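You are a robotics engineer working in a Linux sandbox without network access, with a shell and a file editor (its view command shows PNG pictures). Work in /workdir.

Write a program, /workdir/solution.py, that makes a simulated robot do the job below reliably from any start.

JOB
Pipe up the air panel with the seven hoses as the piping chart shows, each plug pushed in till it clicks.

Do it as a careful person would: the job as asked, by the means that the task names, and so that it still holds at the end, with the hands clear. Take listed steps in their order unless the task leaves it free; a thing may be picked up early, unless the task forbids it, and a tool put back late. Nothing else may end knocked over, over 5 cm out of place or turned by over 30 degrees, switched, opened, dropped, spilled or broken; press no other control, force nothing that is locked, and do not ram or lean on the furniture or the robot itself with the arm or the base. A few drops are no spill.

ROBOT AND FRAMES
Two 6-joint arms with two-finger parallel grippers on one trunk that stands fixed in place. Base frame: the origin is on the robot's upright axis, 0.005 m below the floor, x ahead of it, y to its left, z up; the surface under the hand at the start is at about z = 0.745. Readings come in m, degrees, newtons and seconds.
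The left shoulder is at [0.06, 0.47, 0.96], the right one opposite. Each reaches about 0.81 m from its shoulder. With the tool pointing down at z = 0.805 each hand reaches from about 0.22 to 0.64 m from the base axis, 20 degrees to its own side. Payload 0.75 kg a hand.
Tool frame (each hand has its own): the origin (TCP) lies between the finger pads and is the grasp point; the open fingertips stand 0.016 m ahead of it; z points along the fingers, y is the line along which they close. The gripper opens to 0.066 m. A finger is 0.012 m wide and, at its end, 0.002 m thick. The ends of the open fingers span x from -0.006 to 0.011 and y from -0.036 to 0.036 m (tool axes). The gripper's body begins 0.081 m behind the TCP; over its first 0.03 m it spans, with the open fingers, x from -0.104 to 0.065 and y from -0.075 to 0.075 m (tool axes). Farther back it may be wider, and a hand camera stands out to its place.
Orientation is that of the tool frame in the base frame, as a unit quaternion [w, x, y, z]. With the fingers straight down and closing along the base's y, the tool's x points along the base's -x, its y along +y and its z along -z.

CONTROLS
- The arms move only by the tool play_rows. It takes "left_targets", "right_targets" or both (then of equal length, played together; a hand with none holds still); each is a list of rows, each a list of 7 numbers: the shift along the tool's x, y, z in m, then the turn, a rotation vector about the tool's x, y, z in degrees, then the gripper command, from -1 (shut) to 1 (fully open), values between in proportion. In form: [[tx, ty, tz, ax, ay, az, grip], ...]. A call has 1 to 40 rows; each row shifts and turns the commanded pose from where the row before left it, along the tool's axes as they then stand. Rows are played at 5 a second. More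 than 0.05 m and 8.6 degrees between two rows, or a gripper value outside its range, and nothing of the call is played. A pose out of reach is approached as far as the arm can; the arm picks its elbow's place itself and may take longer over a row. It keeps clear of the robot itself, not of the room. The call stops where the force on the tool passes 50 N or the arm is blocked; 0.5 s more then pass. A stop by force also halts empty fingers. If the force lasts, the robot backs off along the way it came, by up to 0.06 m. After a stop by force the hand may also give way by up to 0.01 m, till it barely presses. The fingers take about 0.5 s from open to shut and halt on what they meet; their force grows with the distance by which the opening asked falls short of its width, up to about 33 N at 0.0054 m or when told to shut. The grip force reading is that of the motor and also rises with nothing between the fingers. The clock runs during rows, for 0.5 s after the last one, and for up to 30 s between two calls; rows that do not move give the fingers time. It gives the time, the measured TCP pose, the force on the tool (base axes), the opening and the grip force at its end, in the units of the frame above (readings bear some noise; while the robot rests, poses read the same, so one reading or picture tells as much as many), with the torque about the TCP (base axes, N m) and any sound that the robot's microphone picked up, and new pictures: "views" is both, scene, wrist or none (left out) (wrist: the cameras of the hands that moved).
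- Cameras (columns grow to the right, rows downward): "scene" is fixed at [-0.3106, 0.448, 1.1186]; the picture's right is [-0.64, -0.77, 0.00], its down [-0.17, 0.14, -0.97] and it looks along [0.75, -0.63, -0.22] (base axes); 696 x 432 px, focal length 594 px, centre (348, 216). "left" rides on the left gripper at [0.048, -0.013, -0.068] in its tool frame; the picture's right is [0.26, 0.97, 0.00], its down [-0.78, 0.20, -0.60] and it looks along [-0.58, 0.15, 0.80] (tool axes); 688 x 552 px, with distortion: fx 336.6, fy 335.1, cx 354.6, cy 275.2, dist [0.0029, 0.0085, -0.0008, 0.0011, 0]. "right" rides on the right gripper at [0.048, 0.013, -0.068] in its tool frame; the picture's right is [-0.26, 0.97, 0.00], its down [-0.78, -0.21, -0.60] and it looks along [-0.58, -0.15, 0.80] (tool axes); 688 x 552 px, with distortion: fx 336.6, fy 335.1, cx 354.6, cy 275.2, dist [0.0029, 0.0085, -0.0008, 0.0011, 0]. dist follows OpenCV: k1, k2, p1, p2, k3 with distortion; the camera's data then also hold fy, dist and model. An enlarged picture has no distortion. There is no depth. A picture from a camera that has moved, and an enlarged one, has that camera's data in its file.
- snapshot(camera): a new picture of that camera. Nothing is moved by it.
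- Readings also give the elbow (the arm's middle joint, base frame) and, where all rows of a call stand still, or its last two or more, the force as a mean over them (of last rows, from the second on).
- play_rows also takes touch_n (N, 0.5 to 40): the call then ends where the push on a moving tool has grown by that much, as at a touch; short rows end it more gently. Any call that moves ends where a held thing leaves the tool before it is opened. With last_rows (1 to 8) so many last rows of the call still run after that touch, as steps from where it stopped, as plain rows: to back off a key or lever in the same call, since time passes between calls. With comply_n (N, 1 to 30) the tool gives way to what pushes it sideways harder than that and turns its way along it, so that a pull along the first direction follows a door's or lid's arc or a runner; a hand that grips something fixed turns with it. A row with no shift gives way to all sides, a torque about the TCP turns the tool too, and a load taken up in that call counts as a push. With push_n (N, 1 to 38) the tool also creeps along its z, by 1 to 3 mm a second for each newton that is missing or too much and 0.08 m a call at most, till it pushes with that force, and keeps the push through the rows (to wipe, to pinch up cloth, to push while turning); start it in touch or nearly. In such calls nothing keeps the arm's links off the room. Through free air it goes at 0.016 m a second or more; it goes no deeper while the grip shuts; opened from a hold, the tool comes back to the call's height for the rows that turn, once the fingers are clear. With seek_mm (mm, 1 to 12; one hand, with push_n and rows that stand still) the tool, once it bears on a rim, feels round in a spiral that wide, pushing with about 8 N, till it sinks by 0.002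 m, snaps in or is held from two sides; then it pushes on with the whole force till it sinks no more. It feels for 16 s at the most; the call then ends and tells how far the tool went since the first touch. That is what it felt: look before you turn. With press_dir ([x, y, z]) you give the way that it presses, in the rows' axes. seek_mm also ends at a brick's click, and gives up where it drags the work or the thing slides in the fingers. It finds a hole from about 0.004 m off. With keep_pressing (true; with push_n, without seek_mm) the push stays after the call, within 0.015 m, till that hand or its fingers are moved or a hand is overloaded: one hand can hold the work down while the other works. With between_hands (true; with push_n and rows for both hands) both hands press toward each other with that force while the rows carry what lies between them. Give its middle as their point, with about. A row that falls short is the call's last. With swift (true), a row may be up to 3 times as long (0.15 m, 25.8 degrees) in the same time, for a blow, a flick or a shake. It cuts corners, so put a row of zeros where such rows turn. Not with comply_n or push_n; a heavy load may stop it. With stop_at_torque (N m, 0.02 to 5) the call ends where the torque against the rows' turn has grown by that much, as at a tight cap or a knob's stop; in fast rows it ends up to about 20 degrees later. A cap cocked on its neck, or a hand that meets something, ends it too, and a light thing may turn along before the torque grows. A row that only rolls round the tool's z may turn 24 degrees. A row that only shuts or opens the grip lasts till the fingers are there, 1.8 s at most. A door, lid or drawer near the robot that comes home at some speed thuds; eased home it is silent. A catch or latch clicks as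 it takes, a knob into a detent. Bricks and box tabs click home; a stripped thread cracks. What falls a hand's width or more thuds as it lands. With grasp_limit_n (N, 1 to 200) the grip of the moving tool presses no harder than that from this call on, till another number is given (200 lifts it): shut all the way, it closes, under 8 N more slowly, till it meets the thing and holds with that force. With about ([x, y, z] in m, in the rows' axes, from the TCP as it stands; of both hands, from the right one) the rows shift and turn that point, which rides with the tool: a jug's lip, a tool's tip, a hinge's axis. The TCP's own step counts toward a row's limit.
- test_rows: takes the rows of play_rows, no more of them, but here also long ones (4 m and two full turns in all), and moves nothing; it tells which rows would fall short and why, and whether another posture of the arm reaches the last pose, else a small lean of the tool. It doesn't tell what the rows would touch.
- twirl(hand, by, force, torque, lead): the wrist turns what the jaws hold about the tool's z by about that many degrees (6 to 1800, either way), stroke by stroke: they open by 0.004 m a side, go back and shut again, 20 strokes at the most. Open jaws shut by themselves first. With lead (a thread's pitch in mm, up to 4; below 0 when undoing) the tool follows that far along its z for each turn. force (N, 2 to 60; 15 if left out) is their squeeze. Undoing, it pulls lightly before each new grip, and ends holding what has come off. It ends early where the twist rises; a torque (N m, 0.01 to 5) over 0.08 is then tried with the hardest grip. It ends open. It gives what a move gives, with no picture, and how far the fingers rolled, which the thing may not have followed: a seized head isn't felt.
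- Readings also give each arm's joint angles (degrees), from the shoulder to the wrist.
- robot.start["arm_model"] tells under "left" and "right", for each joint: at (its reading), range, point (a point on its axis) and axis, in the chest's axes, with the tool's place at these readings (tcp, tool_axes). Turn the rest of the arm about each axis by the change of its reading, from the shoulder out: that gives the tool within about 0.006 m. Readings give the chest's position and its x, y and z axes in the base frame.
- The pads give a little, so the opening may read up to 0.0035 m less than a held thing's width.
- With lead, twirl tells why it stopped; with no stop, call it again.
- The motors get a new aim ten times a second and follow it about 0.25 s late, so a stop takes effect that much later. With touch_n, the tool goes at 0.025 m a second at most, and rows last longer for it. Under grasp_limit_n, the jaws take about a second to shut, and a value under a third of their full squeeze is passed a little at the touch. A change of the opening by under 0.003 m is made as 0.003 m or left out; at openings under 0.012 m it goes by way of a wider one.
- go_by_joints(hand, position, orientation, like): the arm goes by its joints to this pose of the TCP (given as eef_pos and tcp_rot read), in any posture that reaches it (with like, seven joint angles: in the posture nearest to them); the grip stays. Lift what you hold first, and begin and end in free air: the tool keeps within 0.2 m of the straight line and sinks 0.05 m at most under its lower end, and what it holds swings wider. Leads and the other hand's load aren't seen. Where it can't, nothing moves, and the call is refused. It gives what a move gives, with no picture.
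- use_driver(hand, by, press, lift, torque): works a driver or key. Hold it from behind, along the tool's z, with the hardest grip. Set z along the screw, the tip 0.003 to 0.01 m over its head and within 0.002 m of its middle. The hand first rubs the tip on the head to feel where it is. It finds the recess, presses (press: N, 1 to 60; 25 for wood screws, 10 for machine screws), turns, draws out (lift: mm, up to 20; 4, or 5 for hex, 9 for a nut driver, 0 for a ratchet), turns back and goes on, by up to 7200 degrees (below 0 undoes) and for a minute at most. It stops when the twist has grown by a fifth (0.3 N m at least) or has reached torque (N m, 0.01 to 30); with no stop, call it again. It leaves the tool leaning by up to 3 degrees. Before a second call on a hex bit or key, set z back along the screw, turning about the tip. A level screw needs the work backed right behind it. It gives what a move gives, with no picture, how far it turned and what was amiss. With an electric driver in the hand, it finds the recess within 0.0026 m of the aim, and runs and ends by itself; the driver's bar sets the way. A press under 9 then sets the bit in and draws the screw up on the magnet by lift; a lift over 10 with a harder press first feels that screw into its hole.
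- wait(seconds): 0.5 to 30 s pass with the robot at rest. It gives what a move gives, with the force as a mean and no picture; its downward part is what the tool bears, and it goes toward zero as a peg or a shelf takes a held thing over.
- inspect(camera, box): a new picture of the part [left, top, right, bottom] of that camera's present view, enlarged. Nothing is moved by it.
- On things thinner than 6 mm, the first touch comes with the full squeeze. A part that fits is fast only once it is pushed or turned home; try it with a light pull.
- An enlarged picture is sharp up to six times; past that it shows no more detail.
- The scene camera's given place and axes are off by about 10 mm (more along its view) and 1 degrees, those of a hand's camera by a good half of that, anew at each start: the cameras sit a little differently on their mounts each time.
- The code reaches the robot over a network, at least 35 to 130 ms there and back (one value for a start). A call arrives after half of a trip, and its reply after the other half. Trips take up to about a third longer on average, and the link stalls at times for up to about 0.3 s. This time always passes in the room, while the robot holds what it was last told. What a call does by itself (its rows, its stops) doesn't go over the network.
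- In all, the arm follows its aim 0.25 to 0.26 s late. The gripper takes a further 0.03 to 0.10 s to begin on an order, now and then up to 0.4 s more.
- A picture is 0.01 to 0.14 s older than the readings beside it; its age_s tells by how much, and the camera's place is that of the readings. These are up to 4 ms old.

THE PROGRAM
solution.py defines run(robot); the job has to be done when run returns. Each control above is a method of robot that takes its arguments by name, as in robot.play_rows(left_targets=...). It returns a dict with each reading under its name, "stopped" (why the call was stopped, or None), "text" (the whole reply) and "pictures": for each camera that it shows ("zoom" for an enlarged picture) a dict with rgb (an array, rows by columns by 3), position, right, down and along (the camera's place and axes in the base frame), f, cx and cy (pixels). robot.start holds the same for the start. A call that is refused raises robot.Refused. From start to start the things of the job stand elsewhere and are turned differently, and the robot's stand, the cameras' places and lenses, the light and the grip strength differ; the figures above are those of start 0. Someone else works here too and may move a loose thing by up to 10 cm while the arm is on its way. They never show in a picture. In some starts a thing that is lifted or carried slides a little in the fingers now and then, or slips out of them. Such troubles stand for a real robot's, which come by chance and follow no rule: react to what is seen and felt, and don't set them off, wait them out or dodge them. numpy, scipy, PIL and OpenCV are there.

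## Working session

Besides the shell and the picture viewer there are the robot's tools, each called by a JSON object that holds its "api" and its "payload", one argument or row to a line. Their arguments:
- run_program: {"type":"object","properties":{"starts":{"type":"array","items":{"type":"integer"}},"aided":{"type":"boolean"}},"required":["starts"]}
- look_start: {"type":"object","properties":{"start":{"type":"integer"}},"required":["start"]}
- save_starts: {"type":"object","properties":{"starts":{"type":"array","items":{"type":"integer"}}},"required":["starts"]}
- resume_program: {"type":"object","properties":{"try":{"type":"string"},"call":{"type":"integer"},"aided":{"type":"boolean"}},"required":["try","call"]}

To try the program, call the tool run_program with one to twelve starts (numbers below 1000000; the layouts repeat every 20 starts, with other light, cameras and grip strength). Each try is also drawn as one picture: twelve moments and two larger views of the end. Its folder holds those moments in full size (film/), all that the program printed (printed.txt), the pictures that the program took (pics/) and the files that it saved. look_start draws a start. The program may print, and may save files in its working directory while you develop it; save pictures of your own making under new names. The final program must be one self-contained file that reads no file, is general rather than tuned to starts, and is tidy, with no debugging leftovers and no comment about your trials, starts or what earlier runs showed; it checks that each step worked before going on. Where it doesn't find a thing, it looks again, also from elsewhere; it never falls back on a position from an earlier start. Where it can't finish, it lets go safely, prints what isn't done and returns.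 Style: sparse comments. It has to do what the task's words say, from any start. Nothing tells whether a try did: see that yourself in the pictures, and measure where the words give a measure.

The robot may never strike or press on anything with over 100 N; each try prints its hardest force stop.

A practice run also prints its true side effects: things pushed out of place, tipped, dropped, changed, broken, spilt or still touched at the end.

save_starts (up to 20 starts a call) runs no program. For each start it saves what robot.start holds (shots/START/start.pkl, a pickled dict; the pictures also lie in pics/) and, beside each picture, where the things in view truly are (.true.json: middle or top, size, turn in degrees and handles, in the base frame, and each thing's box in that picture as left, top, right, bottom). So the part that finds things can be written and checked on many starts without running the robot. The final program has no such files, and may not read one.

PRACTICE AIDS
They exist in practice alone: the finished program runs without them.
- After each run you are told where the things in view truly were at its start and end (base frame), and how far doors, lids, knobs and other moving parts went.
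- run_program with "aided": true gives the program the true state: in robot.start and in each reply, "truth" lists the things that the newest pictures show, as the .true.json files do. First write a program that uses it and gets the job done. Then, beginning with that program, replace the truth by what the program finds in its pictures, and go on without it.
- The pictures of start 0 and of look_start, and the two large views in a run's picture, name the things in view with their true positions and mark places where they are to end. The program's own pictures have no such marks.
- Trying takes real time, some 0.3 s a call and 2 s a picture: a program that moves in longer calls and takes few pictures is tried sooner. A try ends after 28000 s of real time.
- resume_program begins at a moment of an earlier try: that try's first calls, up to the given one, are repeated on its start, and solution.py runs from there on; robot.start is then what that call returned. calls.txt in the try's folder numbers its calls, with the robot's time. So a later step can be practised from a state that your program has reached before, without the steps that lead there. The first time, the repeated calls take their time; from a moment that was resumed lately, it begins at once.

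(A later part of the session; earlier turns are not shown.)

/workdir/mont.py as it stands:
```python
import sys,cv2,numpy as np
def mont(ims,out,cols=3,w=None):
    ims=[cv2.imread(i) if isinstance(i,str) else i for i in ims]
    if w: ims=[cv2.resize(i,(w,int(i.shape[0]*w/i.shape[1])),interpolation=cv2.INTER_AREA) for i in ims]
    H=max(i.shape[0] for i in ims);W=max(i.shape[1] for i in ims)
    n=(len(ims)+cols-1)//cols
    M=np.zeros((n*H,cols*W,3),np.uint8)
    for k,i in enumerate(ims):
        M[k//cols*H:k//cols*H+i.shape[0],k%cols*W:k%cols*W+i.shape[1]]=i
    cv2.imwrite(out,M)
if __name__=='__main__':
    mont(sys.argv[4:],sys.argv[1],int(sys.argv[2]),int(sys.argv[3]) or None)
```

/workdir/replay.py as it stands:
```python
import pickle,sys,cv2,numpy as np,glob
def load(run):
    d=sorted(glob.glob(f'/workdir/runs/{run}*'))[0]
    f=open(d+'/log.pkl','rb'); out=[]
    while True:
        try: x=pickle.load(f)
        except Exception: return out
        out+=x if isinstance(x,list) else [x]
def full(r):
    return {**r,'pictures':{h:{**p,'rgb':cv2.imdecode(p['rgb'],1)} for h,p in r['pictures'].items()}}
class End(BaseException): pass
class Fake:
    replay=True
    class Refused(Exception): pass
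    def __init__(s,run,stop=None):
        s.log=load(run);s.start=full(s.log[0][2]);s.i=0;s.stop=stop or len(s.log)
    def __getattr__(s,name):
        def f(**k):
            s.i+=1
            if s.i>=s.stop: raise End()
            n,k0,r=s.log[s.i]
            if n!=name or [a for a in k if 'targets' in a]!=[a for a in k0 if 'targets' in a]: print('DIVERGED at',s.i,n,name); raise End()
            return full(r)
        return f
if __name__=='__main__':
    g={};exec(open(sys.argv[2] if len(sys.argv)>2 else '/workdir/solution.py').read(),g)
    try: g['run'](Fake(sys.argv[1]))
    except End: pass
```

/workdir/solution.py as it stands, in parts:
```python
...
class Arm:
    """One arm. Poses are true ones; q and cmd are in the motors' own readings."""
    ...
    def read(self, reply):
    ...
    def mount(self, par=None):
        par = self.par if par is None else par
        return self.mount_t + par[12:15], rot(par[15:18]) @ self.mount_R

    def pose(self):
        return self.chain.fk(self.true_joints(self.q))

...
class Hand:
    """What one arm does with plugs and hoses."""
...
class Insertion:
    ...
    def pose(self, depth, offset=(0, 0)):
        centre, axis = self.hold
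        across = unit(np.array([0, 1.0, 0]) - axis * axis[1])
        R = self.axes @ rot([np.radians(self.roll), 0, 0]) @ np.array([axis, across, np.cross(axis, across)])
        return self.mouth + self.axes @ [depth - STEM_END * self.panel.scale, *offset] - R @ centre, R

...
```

View /tmp/m.png

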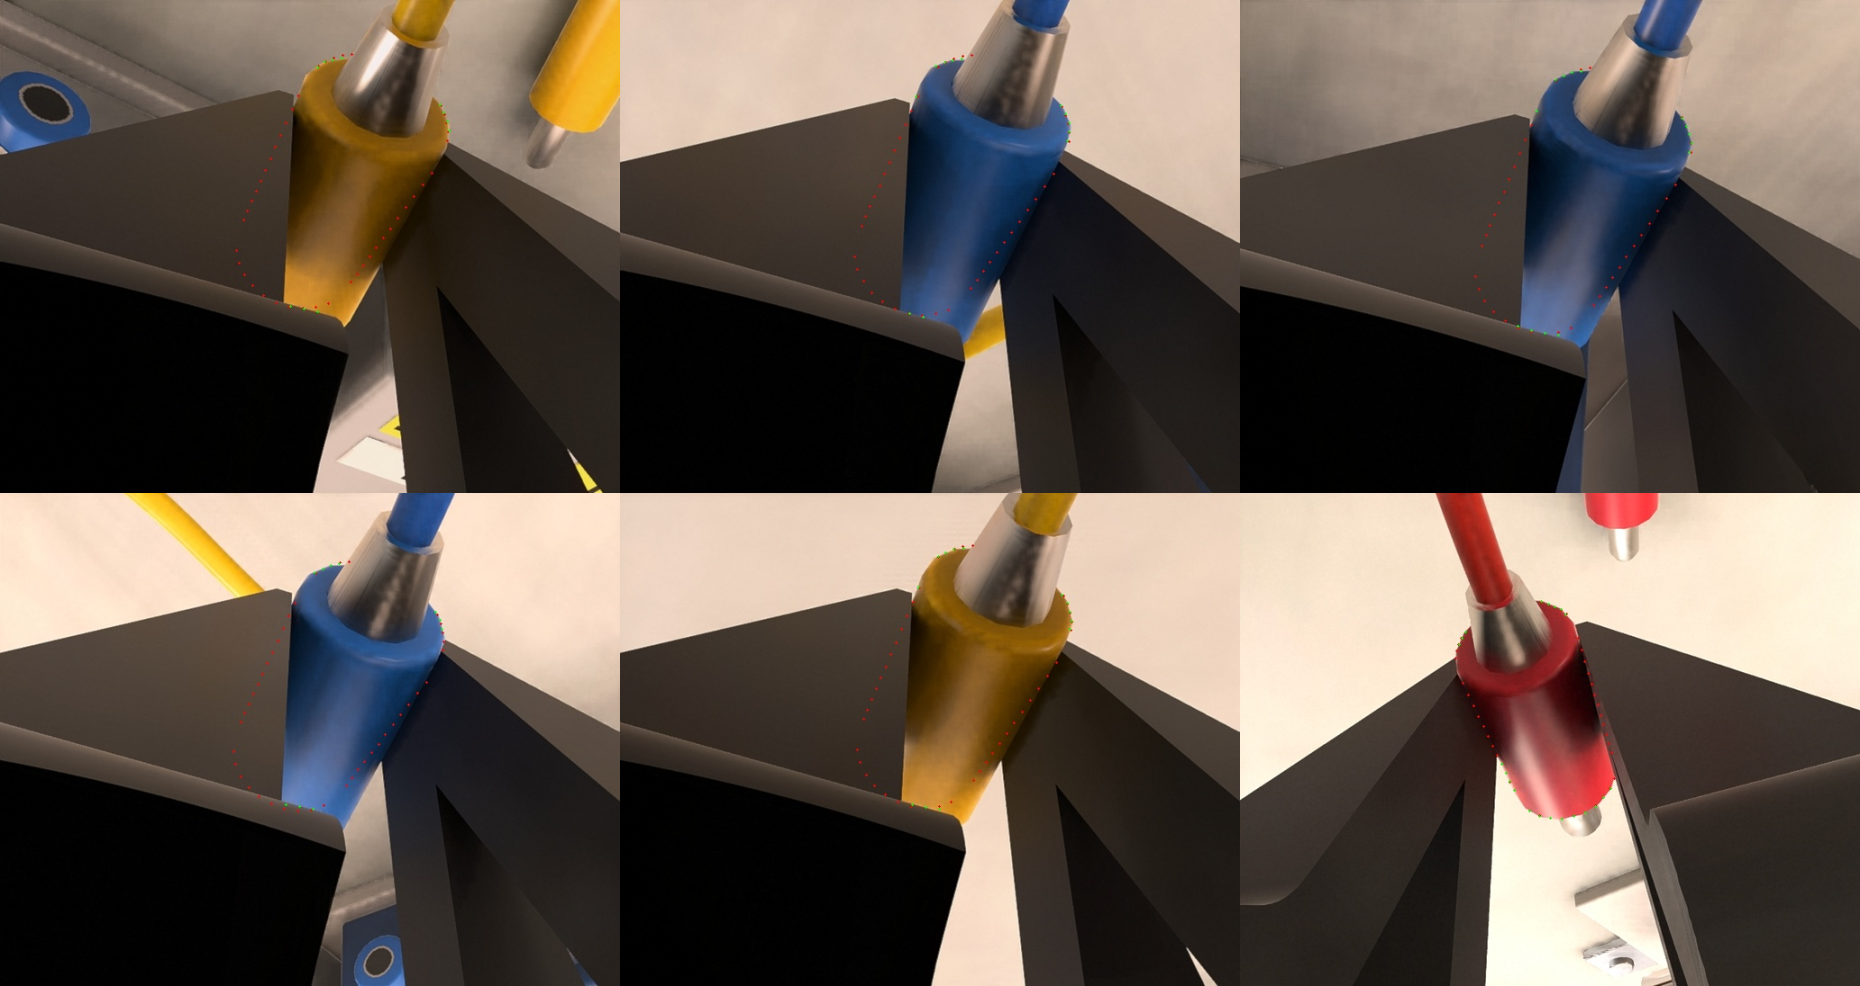

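```bash
cd /workdir && cat off.py | head -60; cat mkres.py; grep -E '^STEP.*connect|bore' runs/027_start21/dbg.txt | cut -c1-90 | head -40
```

```text
import pickle,numpy as np,cv2,time,sys
np.set_printoptions(suppress=True,precision=3,linewidth=200)
def source(*names):
    g={"note":print}
    for n in names: exec(compile(open(f'/workdir/src/{n}.py').read(),n,'exec'),g)
    return g
class R_: pass
def state(g,s):
    d=pickle.load(open(f'/workdir/states/{s}.pkl','rb')); r=R_(); r.start=d['start']
    arms=[g['Arm'](r,'left'),g['Arm'](r,'right')]; arms[0].other,arms[1].other=arms[::-1]
    for a,p,b in zip(arms,d['apar'],d['blind']): a.par,a.blind=p,b
    panel=g['Panel'](arms,[]); panel.par=d['par']; views={}
    for y,v in d['views'].items():
        a=arms[v['arm']]; a.q,a.opening=v['q'],v['opening']; views[y]=g['View'](v['pic'],a)
    return arms,panel,views
"""mkres.py RUN N: state of the run's own program after call N -> res.pkl"""
import sys,types,pickle,glob,os,io,contextlib
sys.path.insert(0,'/workdir')
import replay
d=glob.glob(f'/workdir/runs/{sys.argv[1]}*')[0]
m=types.ModuleType('sol'); sys.modules['sol']=m
os.makedirs('/tmp/rp',exist_ok=True); os.chdir('/tmp/rp')
exec(open(d+'/solution.py').read(),m.__dict__)
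try:
    with contextlib.redirect_stdout(io.StringIO()): m.run(replay.Fake(sys.argv[1],int(sys.argv[2])+1))
except replay.End as e:
    tb=e.__traceback__; objs={}
    while tb:
        s=tb.tb_frame.f_locals.get('self')
        if s is not None: objs.setdefault(type(s).__name__,s)
        tb=tb.tb_next
    for a in objs['Job'].arms: a.robot=None
    objs['Job'].panel.views=[]
    pickle.dump(objs,open('/workdir/'+(sys.argv[3] if len(sys.argv)>3 else 'res.pkl'),'wb')); print(list(objs), m.ROBOT.t)
STEP 1 74 call 37 connect yellow [535. 153.] 20 to 6 left 15 0 sure 77
  roll -12.0 bore None
STEP 2 121 call 61 connect yellow [538. 210.] 5 to 5 left 15 0 sure 99
  roll -12.0 bore None
STEP 4 192 call 98 connect yellow [504. 408.] -5 to 4 left 15 0 sure 99
  roll -6.0 bore None
STEP 5 257 call 132 connect yellow [506. 426.] 45 to 2 left 15 0 sure 99
  roll -0.0 bore None
STEP 6 306 call 159 connect blue [427. 343.] -50 to 0 left 10 0 sure 99
STEP 7 337 call 176 connect blue [425. 345.] -50 to 0 left 10 0 sure 99
  roll -0.0 bore None
STEP 9 412 call 214 connect blue [452. 368.] -55 to 1 left 15 0 sure 94
  roll -0.0 bore None
  roll -0.0 bore None
  roll -0.0 bore None
  roll -0.0 bore None
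  roll -0.0 bore None
  roll -0.0 bore None
TROUBLE the plug doesn't find the bore ['', ''] 
STEP 10 539 call 287 connect blue [451. 367.] -50 to 1 left 15 0 sure 99
STEP 11 570 call 304 connect blue [454. 364.] -50 to 1 left 15 0 sure 99
STEP 13 635 call 336 connect blue [386. 326.] -70 to 1 left 15 0 sure 99
  roll -0.0 bore None
STEP 14 683 call 358 connect blue [387. 325.] -70 to 1 left 15 0 sure 99
  roll -0.0 bore None
  roll -0.0 bore None
  roll -0.0 bore None
  roll -0.0 bore None
STEP 15 787 call 417 connect blue [387. 323.] -75 to 1 left 15 0 sure 99
  roll -0.0 bore None
STEP 17 868 call 456 connect red [ 437. -189.] -15 to 10 right 20 0 sure 99
  roll 30.0 bore [-0.03  0.65  0.17]
STEP 18 925 call 485 connect red [ 467. -163.] -80 to 12 right 15 0 sure 99
  roll 18.0 bore [0.07 0.38 0.14]
STEP 19 986 call 514 connect green [523.  15.] 15 to 13 right 30 0 sure 99
  roll 6.0 bore [ 0.24 -0.52  0.58]
STEP 21 1081 call 557 connect green [492. -66.] 25 to 11 right 20 0 sure 99
  roll 24.0 bore [-0.06  0.64  0.06]
STEP 22 1128 call 582 connect blue [446. 104.] -35 to 3 left 15 0 sure 99
  roll -0.0 bore None
```

```bash
cd /workdir && nproc; ls tmp | head -30; cat > dumph.py <<'E'
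import sys,types,pickle,glob,os,io,contextlib,numpy as np
sys.path.insert(0,'/workdir')
import replay
run=sys.argv[1]
d=glob.glob(f'/workdir/runs/{run}*')[0]
m=types.ModuleType('sol'); sys.modules['sol']=m
w=f'/tmp/rp{run}'; os.makedirs(w,exist_ok=True); os.chdir(w)
exec(open(d+'/solution.py').read(),m.__dict__)
m.draw=lambda *a:None; m.snap=lambda *a:None; m.show=lambda *a:None
out=[]
def vd(v): return {k:x for k,x in v.__dict__.items() if k not in('arm','dbg')}
oz=m.Arm.zoom; last=[None]
def zoom(s,view,p,f):
    z=oz(s,view,p,f); last[0]=(view,z); return z
m.Arm.zoom=zoom
oh=m.Hand.measure_held
def mh(s,colour,hold):
    e=dict(name=s.arm.name,colour=colour,hold=hold,mount=s.arm.mount(),pose=s.arm.pose(),scale=s.panel.scale,res=None)
    try:
        r=oh(s,colour,hold); e['res']=r[0]; return r
    finally:
        if last[0]: e['full'],e['zoom']=map(vd,last[0]); out.append(e)
m.Hand.measure_held=mh
ob=m.fit_bore
def fb(view,mouth,inward,scale):
    r=ob(view,mouth,inward,scale); out[-1]['bore']=(mouth,inward,r); return r
m.fit_bore=fb
try:
    with contextlib.redirect_stdout(io.StringIO()): m.run(replay.Fake(run,int(sys.argv[2]) if len(sys.argv)>2 else None))
except replay.End: pass
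os.makedirs('/workdir/held',exist_ok=True)
pickle.dump(out,open(f'/workdir/held/{run}.pkl','wb'))
print(run,len(out),{e['name']:(e['mount'][0]*1000).round(1).tolist() for e in out},'bore none',[(n,sum(e['bore'][2] is None for e in out if 'bore' in e and e['name']==n),sum('bore' in e for e in out if e['name']==n)) for n in('left','right')])
E
ls -d runs/027_* runs/022_* runs/021_* | sed 's/runs.//' | OMP_NUM_THREADS=1 timeout 570 xargs -P 3 -n 1 python dumph.py 2>&1 | cut -c1-200
```

```text
2
V0.pkl
V10.pkl
V13.pkl
V3.pkl
a.png
b.png
ba.pkl
m0.png
m1.png
m2.png
m3.png
m4.png
r12
r14
r15
r16
r17
r18
r19
r20
r22
sol009.py
sol_b.py
top0.png
top10.png
top13.png
top3.png
x.png
021_start14 28 {'right': [35.3, 10.2, -55.4], 'left': [45.6, -14.0, -61.2]} bore none [('left', 0, 4), ('right', 0, 10)]
021_start15 31 {'left': [48.9, -20.0, -72.4], 'right': [43.5, 9.9, -63.3]} bore none [('left', 10, 10), ('right', 0, 5)]
021_start12 28 {'left': [47.8, -12.0, -66.8], 'right': [49.7, 9.9, -71.0]} bore none [('left', 0, 10), ('right', 0, 4)]
021_start17 28 {'left': [38.3, -12.6, -61.9], 'right': [49.2, 18.2, -77.9]} bore none [('left', 0, 9), ('right', 0, 5)]
021_start16 28 {'left': [48.9, -7.4, -64.5], 'right': [41.3, 8.6, -70.4]} bore none [('left', 0, 6), ('right', 0, 8)]
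021_start18 28 {'left': [59.2, -15.3, -76.0], 'right': [47.5, 14.1, -67.2]} bore none [('left', 0, 9), ('right', 0, 5)]
021_start20 29 {'right': [46.9, 11.4, -66.1], 'left': [42.7, -13.5, -65.0]} bore none [('left', 0, 5), ('right', 0, 10)]
021_start19 30 {'left': [52.5, -10.6, -73.3], 'right': [44.9, 12.8, -63.7]} bore none [('left', 0, 9), ('right', 0, 5)]
021_start22 28 {'right': [45.4, 10.8, -66.6], 'left': [42.0, -7.6, -59.7]} bore none [('left', 0, 9), ('right', 0, 5)]
022_start27 28 {'right': [60.3, 15.5, -75.1], 'left': [47.5, -11.7, -69.5]} bore none [('left', 0, 5), ('right', 0, 9)]
```

```bash
cd /workdir && pkill -f dumph.py; (for r in 027_start21 022_start35 022_start38 $(ls -d runs/027_* runs/022_* | sed 's/runs.//' | grep -v -E 'start(21|35|38|27)$'); do echo $r; done | OMP_NUM_THREADS=1 xargs -P 2 -n 1 python dumph.py > /tmp/dumph.txt 2>&1 &) ; python - <<'E'
import pickle,cv2,numpy as np
from mont import mont
ims=[]
for run,name in (('021_start15','left'),('021_start18','left'),('021_start17','right'),('021_start16','left'),('021_start14','right'),('021_start17','left')):
    es=[e for e in pickle.load(open(f'held/{run}.pkl','rb')) if e['name']==name and 'bore' in e]
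    im=es[0]['full']['rgb'][...,::-1].copy()
    im=np.uint8(255*(im/255.)**0.6)
    cv2.putText(im,run+str((es[0]['mount'][0]*1000).round()),(5,20),0,.6,(0,0,255),2)
    ims.append(im)
mont(ims,'/tmp/m.png',3)
E
```

```text
(no output)
```

View /tmp/m.png

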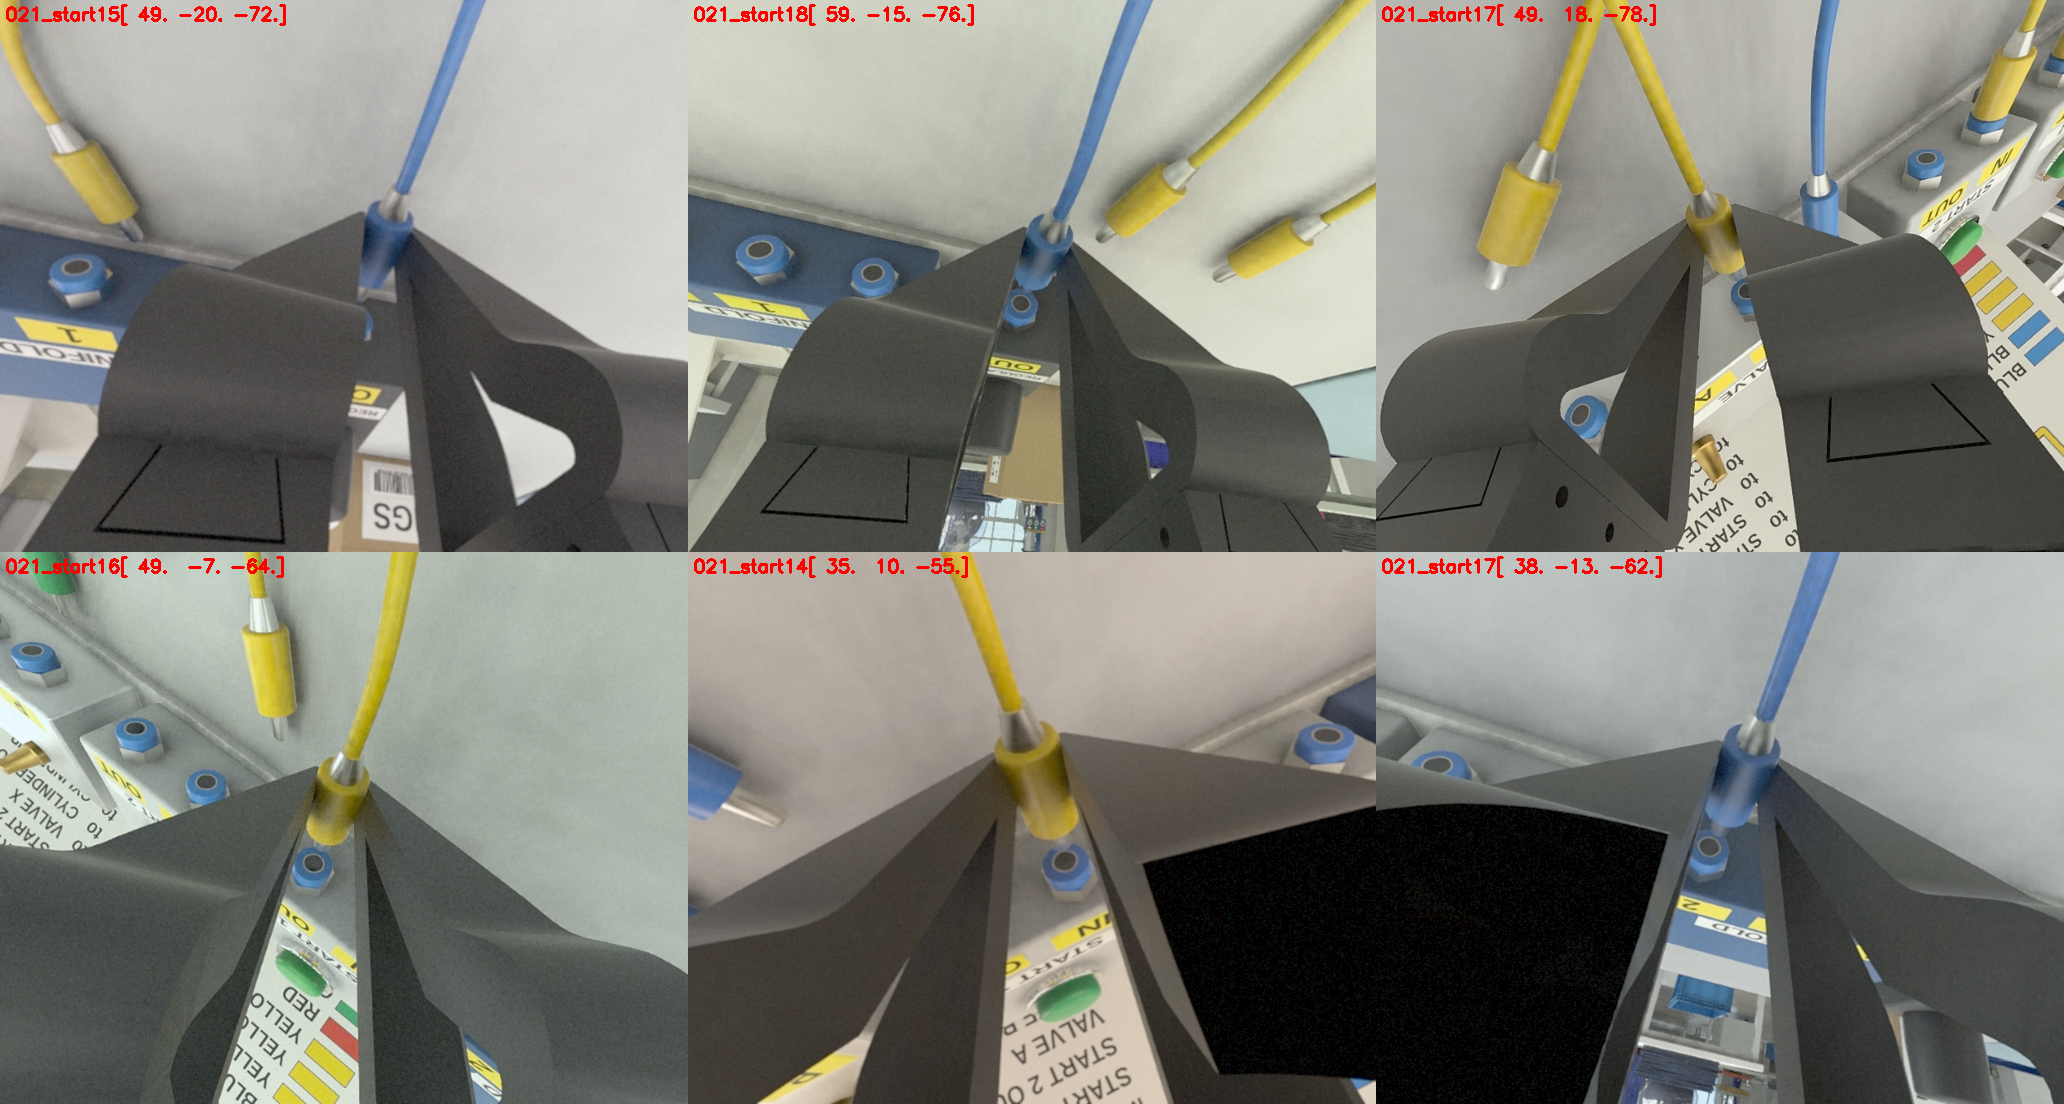

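```bash
cd /workdir && for i in $(seq 56); do [ -f held/027_start21.pkl ] && break; sleep 10; done; cat /tmp/dumph.txt; python - <<'E'
import pickle,cv2,numpy as np
from mont import mont
ims=[]
es=[e for e in pickle.load(open(f'held/027_start21.pkl','rb')) if e['name']=='left']
for k in (1,8,12,13):
    e=es[k]
    im=e['full']['rgb'][...,::-1].copy()
    cv2.putText(im,str(k)+str((e['mount'][0]*1000).round()),(5,20),0,.6,(0,0,255),2)
    ims.append(im)
for run in ('022_start35','022_start38'):
    es=[e for e in pickle.load(open(f'held/{run}.pkl','rb')) if e['res'] is None]
    for e in es[:1]:
        im=e['full']['rgb'][...,::-1].copy()
        cv2.putText(im,run+str((e['mount'][0]*1000).round()),(5,20),0,.6,(0,0,255),2)
        ims.append(im)
mont(ims,'/tmp/m.png',3)
E
```

```text
022_start35 31 {'left': [45.6, -13.5, -60.2], 'right': [49.9, 4.4, -74.8]} bore none [('left', 0, 10), ('right', 0, 4)]
027_start21 88 {'left': [38.5, -18.7, -65.3], 'right': [51.8, 14.9, -81.8]} bore none [('left', 43, 50), ('right', 0, 4)]Traceback (most recent call last):
  File "<stdin>", line 11, in <module>
FileNotFoundError: [Errno 2] No such file or directory: 'held/022_start38.pkl'
```

View /tmp/m.png

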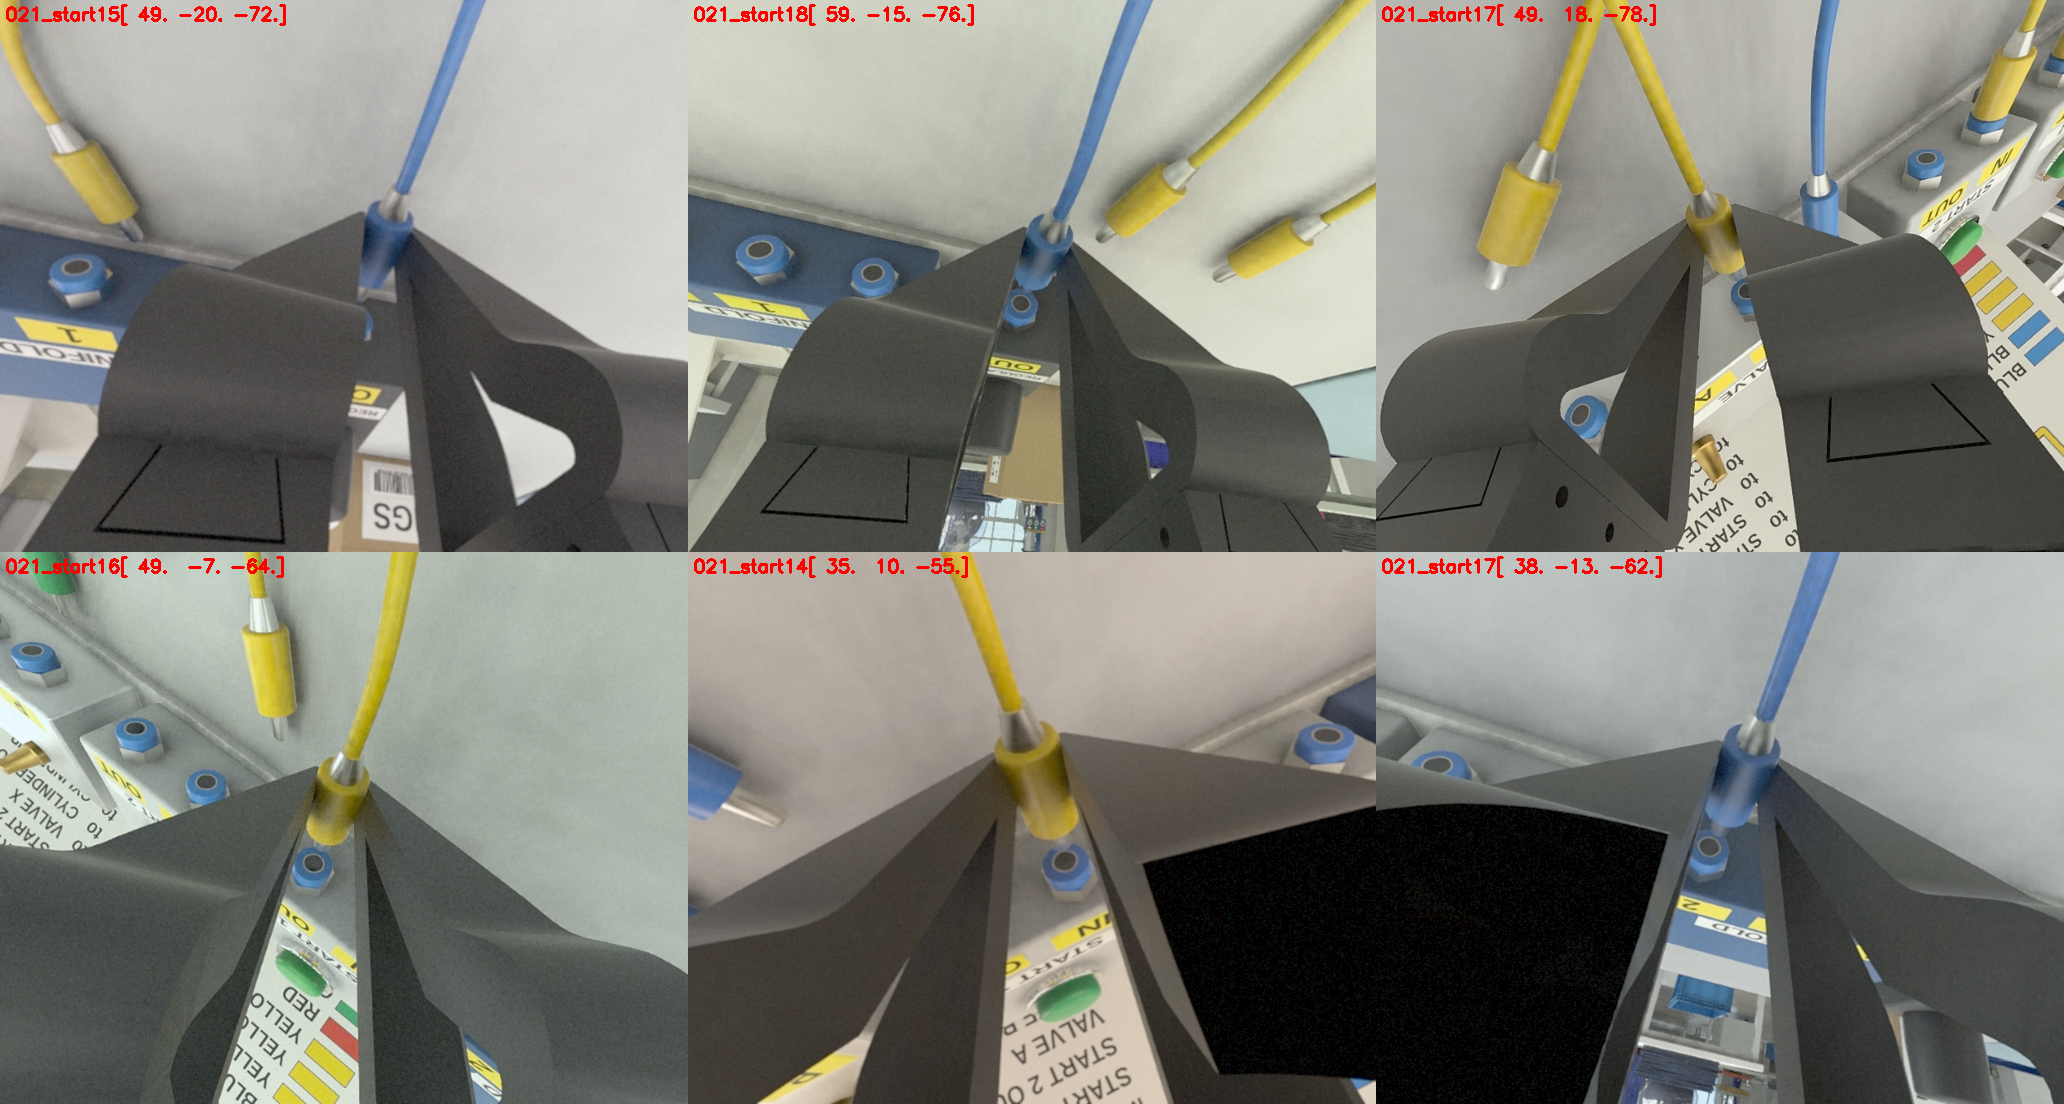

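```bash
cd /workdir && for i in $(seq 30); do [ -f held/022_start38.pkl ] && break; sleep 10; done; sleep 3; cat /tmp/dumph.txt; python - <<'E'
import pickle,cv2,numpy as np
from mont import mont
ims=[]
es=[e for e in pickle.load(open(f'held/027_start21.pkl','rb')) if e['name']=='left']
for k in (1,8,12,13):
    e=es[k]
    im=e['full']['rgb'][...,::-1].copy()
    cv2.putText(im,str(k)+str((e['mount'][0]*1000).round()),(5,20),0,.6,(0,0,255),2)
    ims.append(im)
for run in ('022_start35','022_start38'):
    es=[e for e in pickle.load(open(f'held/{run}.pkl','rb')) if e['res'] is None]
    for e in es[:1]:
        im=e['full']['rgb'][...,::-1].copy()
        cv2.putText(im,run+str((e['mount'][0]*1000).round()),(5,20),0,.6,(0,0,255),2)
        ims.append(im)
mont(ims,'/tmp/m.png',3)
E
```

```text
022_start35 31 {'left': [45.6, -13.5, -60.2], 'right': [49.9, 4.4, -74.8]} bore none [('left', 0, 10), ('right', 0, 4)]
027_start21 88 {'left': [38.5, -18.7, -65.3], 'right': [51.8, 14.9, -81.8]} bore none [('left', 43, 50), ('right', 0, 4)]
022_start38 28 {'left': [54.6, -12.5, -65.2], 'right': [48.2, 16.3, -74.5]} bore none [('left', 0, 9), ('right', 0, 5)]
```

View /tmp/m.png

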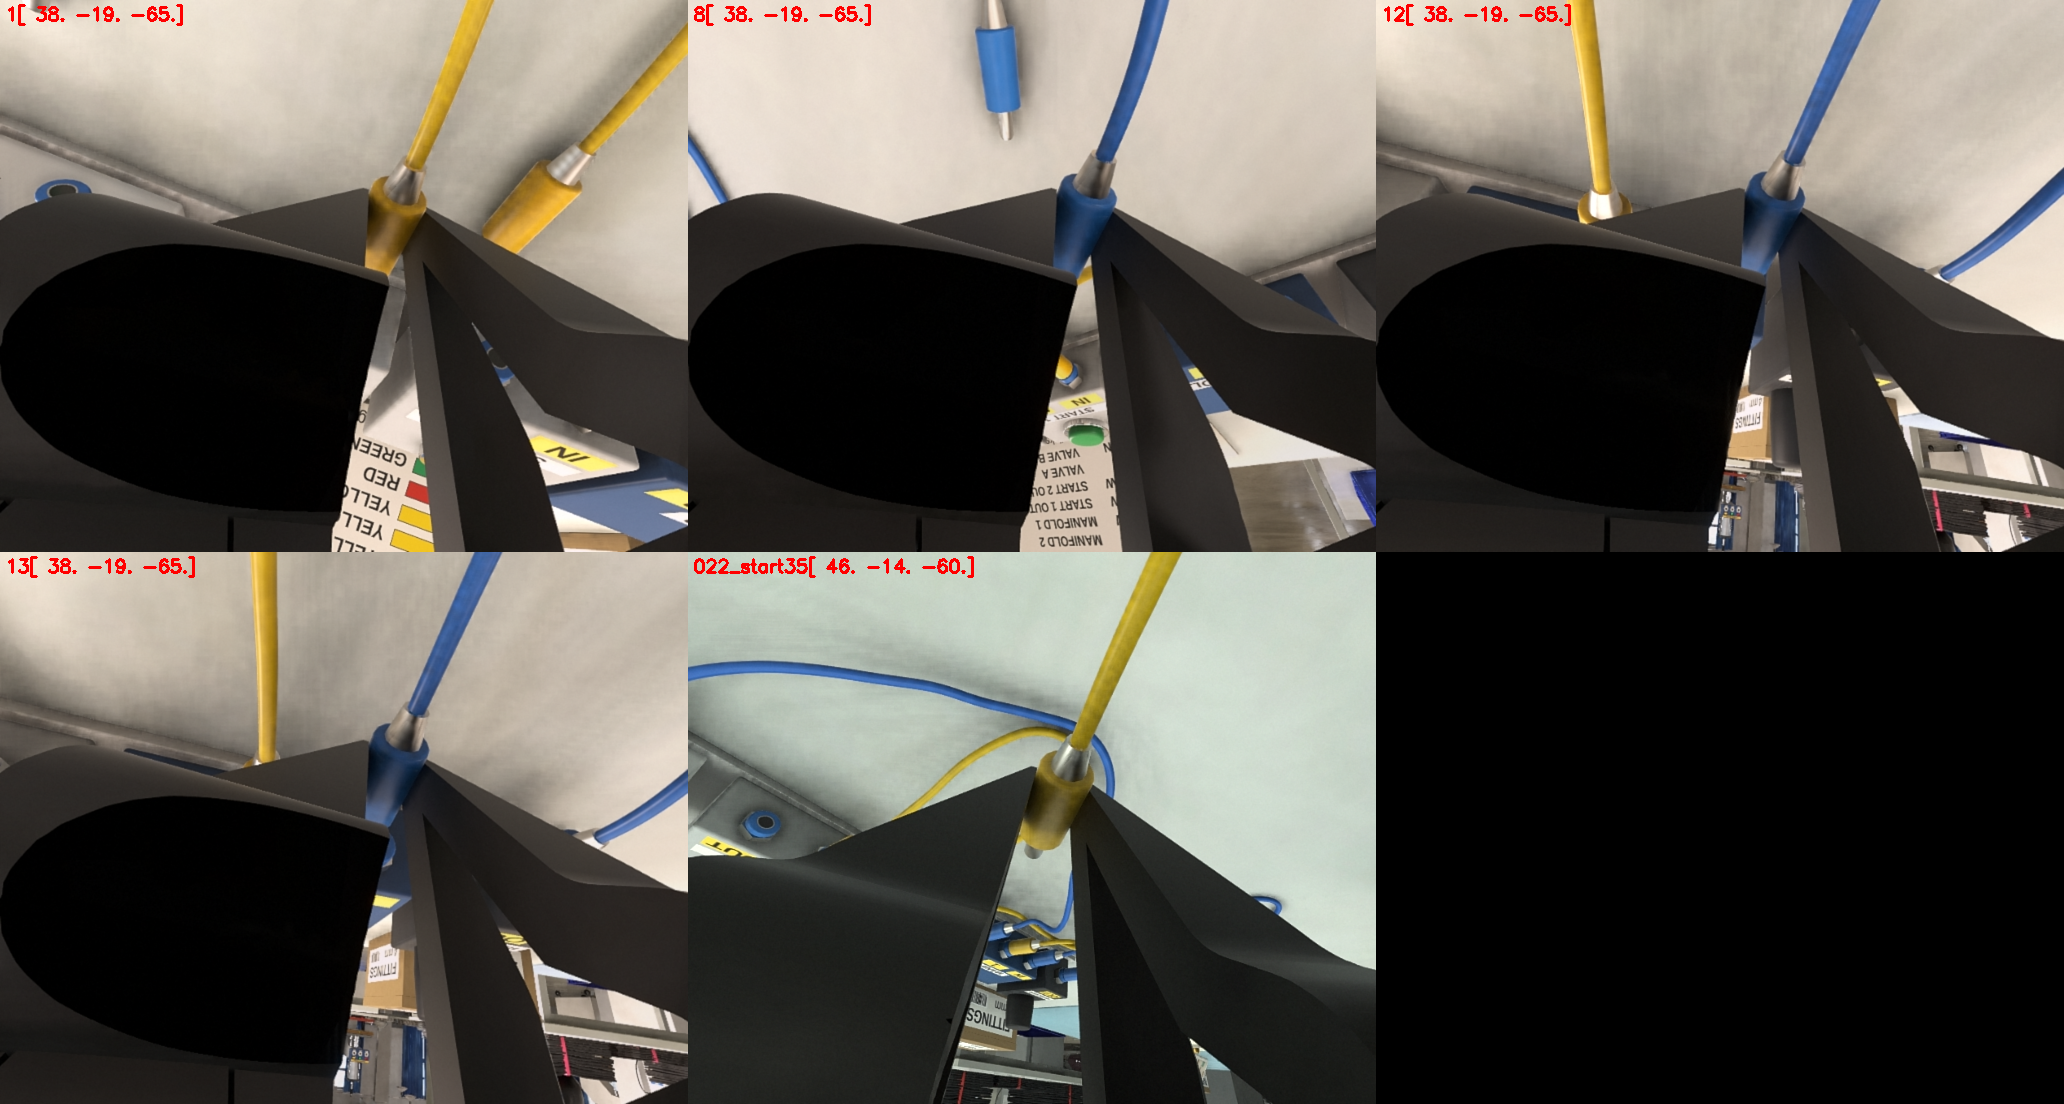

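```bash
cd /workdir && python - <<'E'
import replay,collections,numpy as np
for run in ('027_start21','027_start26'):
    d=collections.defaultdict(list)
    for n,k,r in replay.load(run):
        for h in ('left','right'):
            if h+'_targets' in k: d[h,round((k[h+'_targets'][-1][-1]+1)*33,1)].append(round(r[h+'_gripper_width']*1000,1))
    print(run,{k:(min(v),float(np.median(v)),max(v)) for k,v in sorted(d.items())})
E
grep -h hold runs/02[27]_start*/dbg.txt | awk '{print $NF}' | sort | uniq -c
```

```text
027_start21 {('left', 0.0): (1.8, 12.2, 12.2), ('left', 12.5): (12.0, 12.7, 13.0), ('left', 13.0): (12.5, 13.0, 13.3), ('left', 13.7): (13.8, 13.8, 13.8), ('left', 14.5): (14.6, 14.6, 14.6), ('left', 21.0): (20.5, 20.8, 20.8), ('left', 21.2): (21.3, 21.3, 21.3), ('left', 21.7): (22.1, 22.1, 22.1), ('left', 25.0): (24.4, 25.0, 25.0), ('left', 30.0): (29.4, 29.9, 29.9), ('left', 66.0): (65.5, 65.8, 66.0), ('right', 0.0): (2.3, 12.2, 12.5), ('right', 12.5): (12.0, 12.0, 12.0), ('right', 13.0): (13.5, 13.5, 13.5), ('right', 21.0): (20.8, 20.8, 20.8), ('right', 21.2): (21.3, 21.3, 21.3), ('right', 21.7): (22.1, 22.1, 22.1), ('right', 25.0): (24.7, 25.0, 25.0), ('right', 30.0): (29.9, 29.9, 29.9), ('right', 66.0): (65.8, 66.0, 66.0)}
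027_start26 {('left', 0.0): (2.2, 12.3, 12.5), ('left', 12.5): (12.0, 12.5, 12.7), ('left', 13.0): (13.5, 13.5, 13.5), ('left', 13.5): (13.5, 13.65, 13.8), ('left', 14.5): (15.0, 15.0, 15.0), ('left', 15.0): (14.3, 14.65, 15.0), ('left', 21.0): (20.3, 20.5, 20.8), ('left', 21.3): (21.0, 21.3, 21.5), ('left', 21.7): (21.5, 21.5, 22.0), ('left', 25.0): (24.8, 25.0, 25.0), ('left', 30.0): (29.5, 30.0, 30.5), ('left', 66.0): (65.5, 66.0, 66.0), ('right', 0.0): (1.0, 12.3, 12.3), ('right', 12.5): (11.8, 12.5, 13.0), ('right', 13.0): (12.7, 13.0, 13.5), ('right', 13.5): (13.5, 13.5, 13.5), ('right', 15.7): (15.8, 15.8, 15.8), ('right', 20.0): (20.0, 20.0, 20.0), ('right', 21.0): (20.8, 20.8, 20.8), ('right', 21.3): (21.3, 21.3, 21.3), ('right', 25.0): (24.5, 25.0, 25.0), ('right', 30.0): (29.5, 30.0, 30.5), ('right', 66.0): (65.5, 66.0, 66.0)}
      2 '']
     34 0.0115
     55 0.0116
      2 0.0117
     68 0.0118
     35 0.0119
     84 0.012
      4 0.0121
    186 0.0122
     26 0.0123
      4 0.0124
     46 0.0125
     26 0.0126
```

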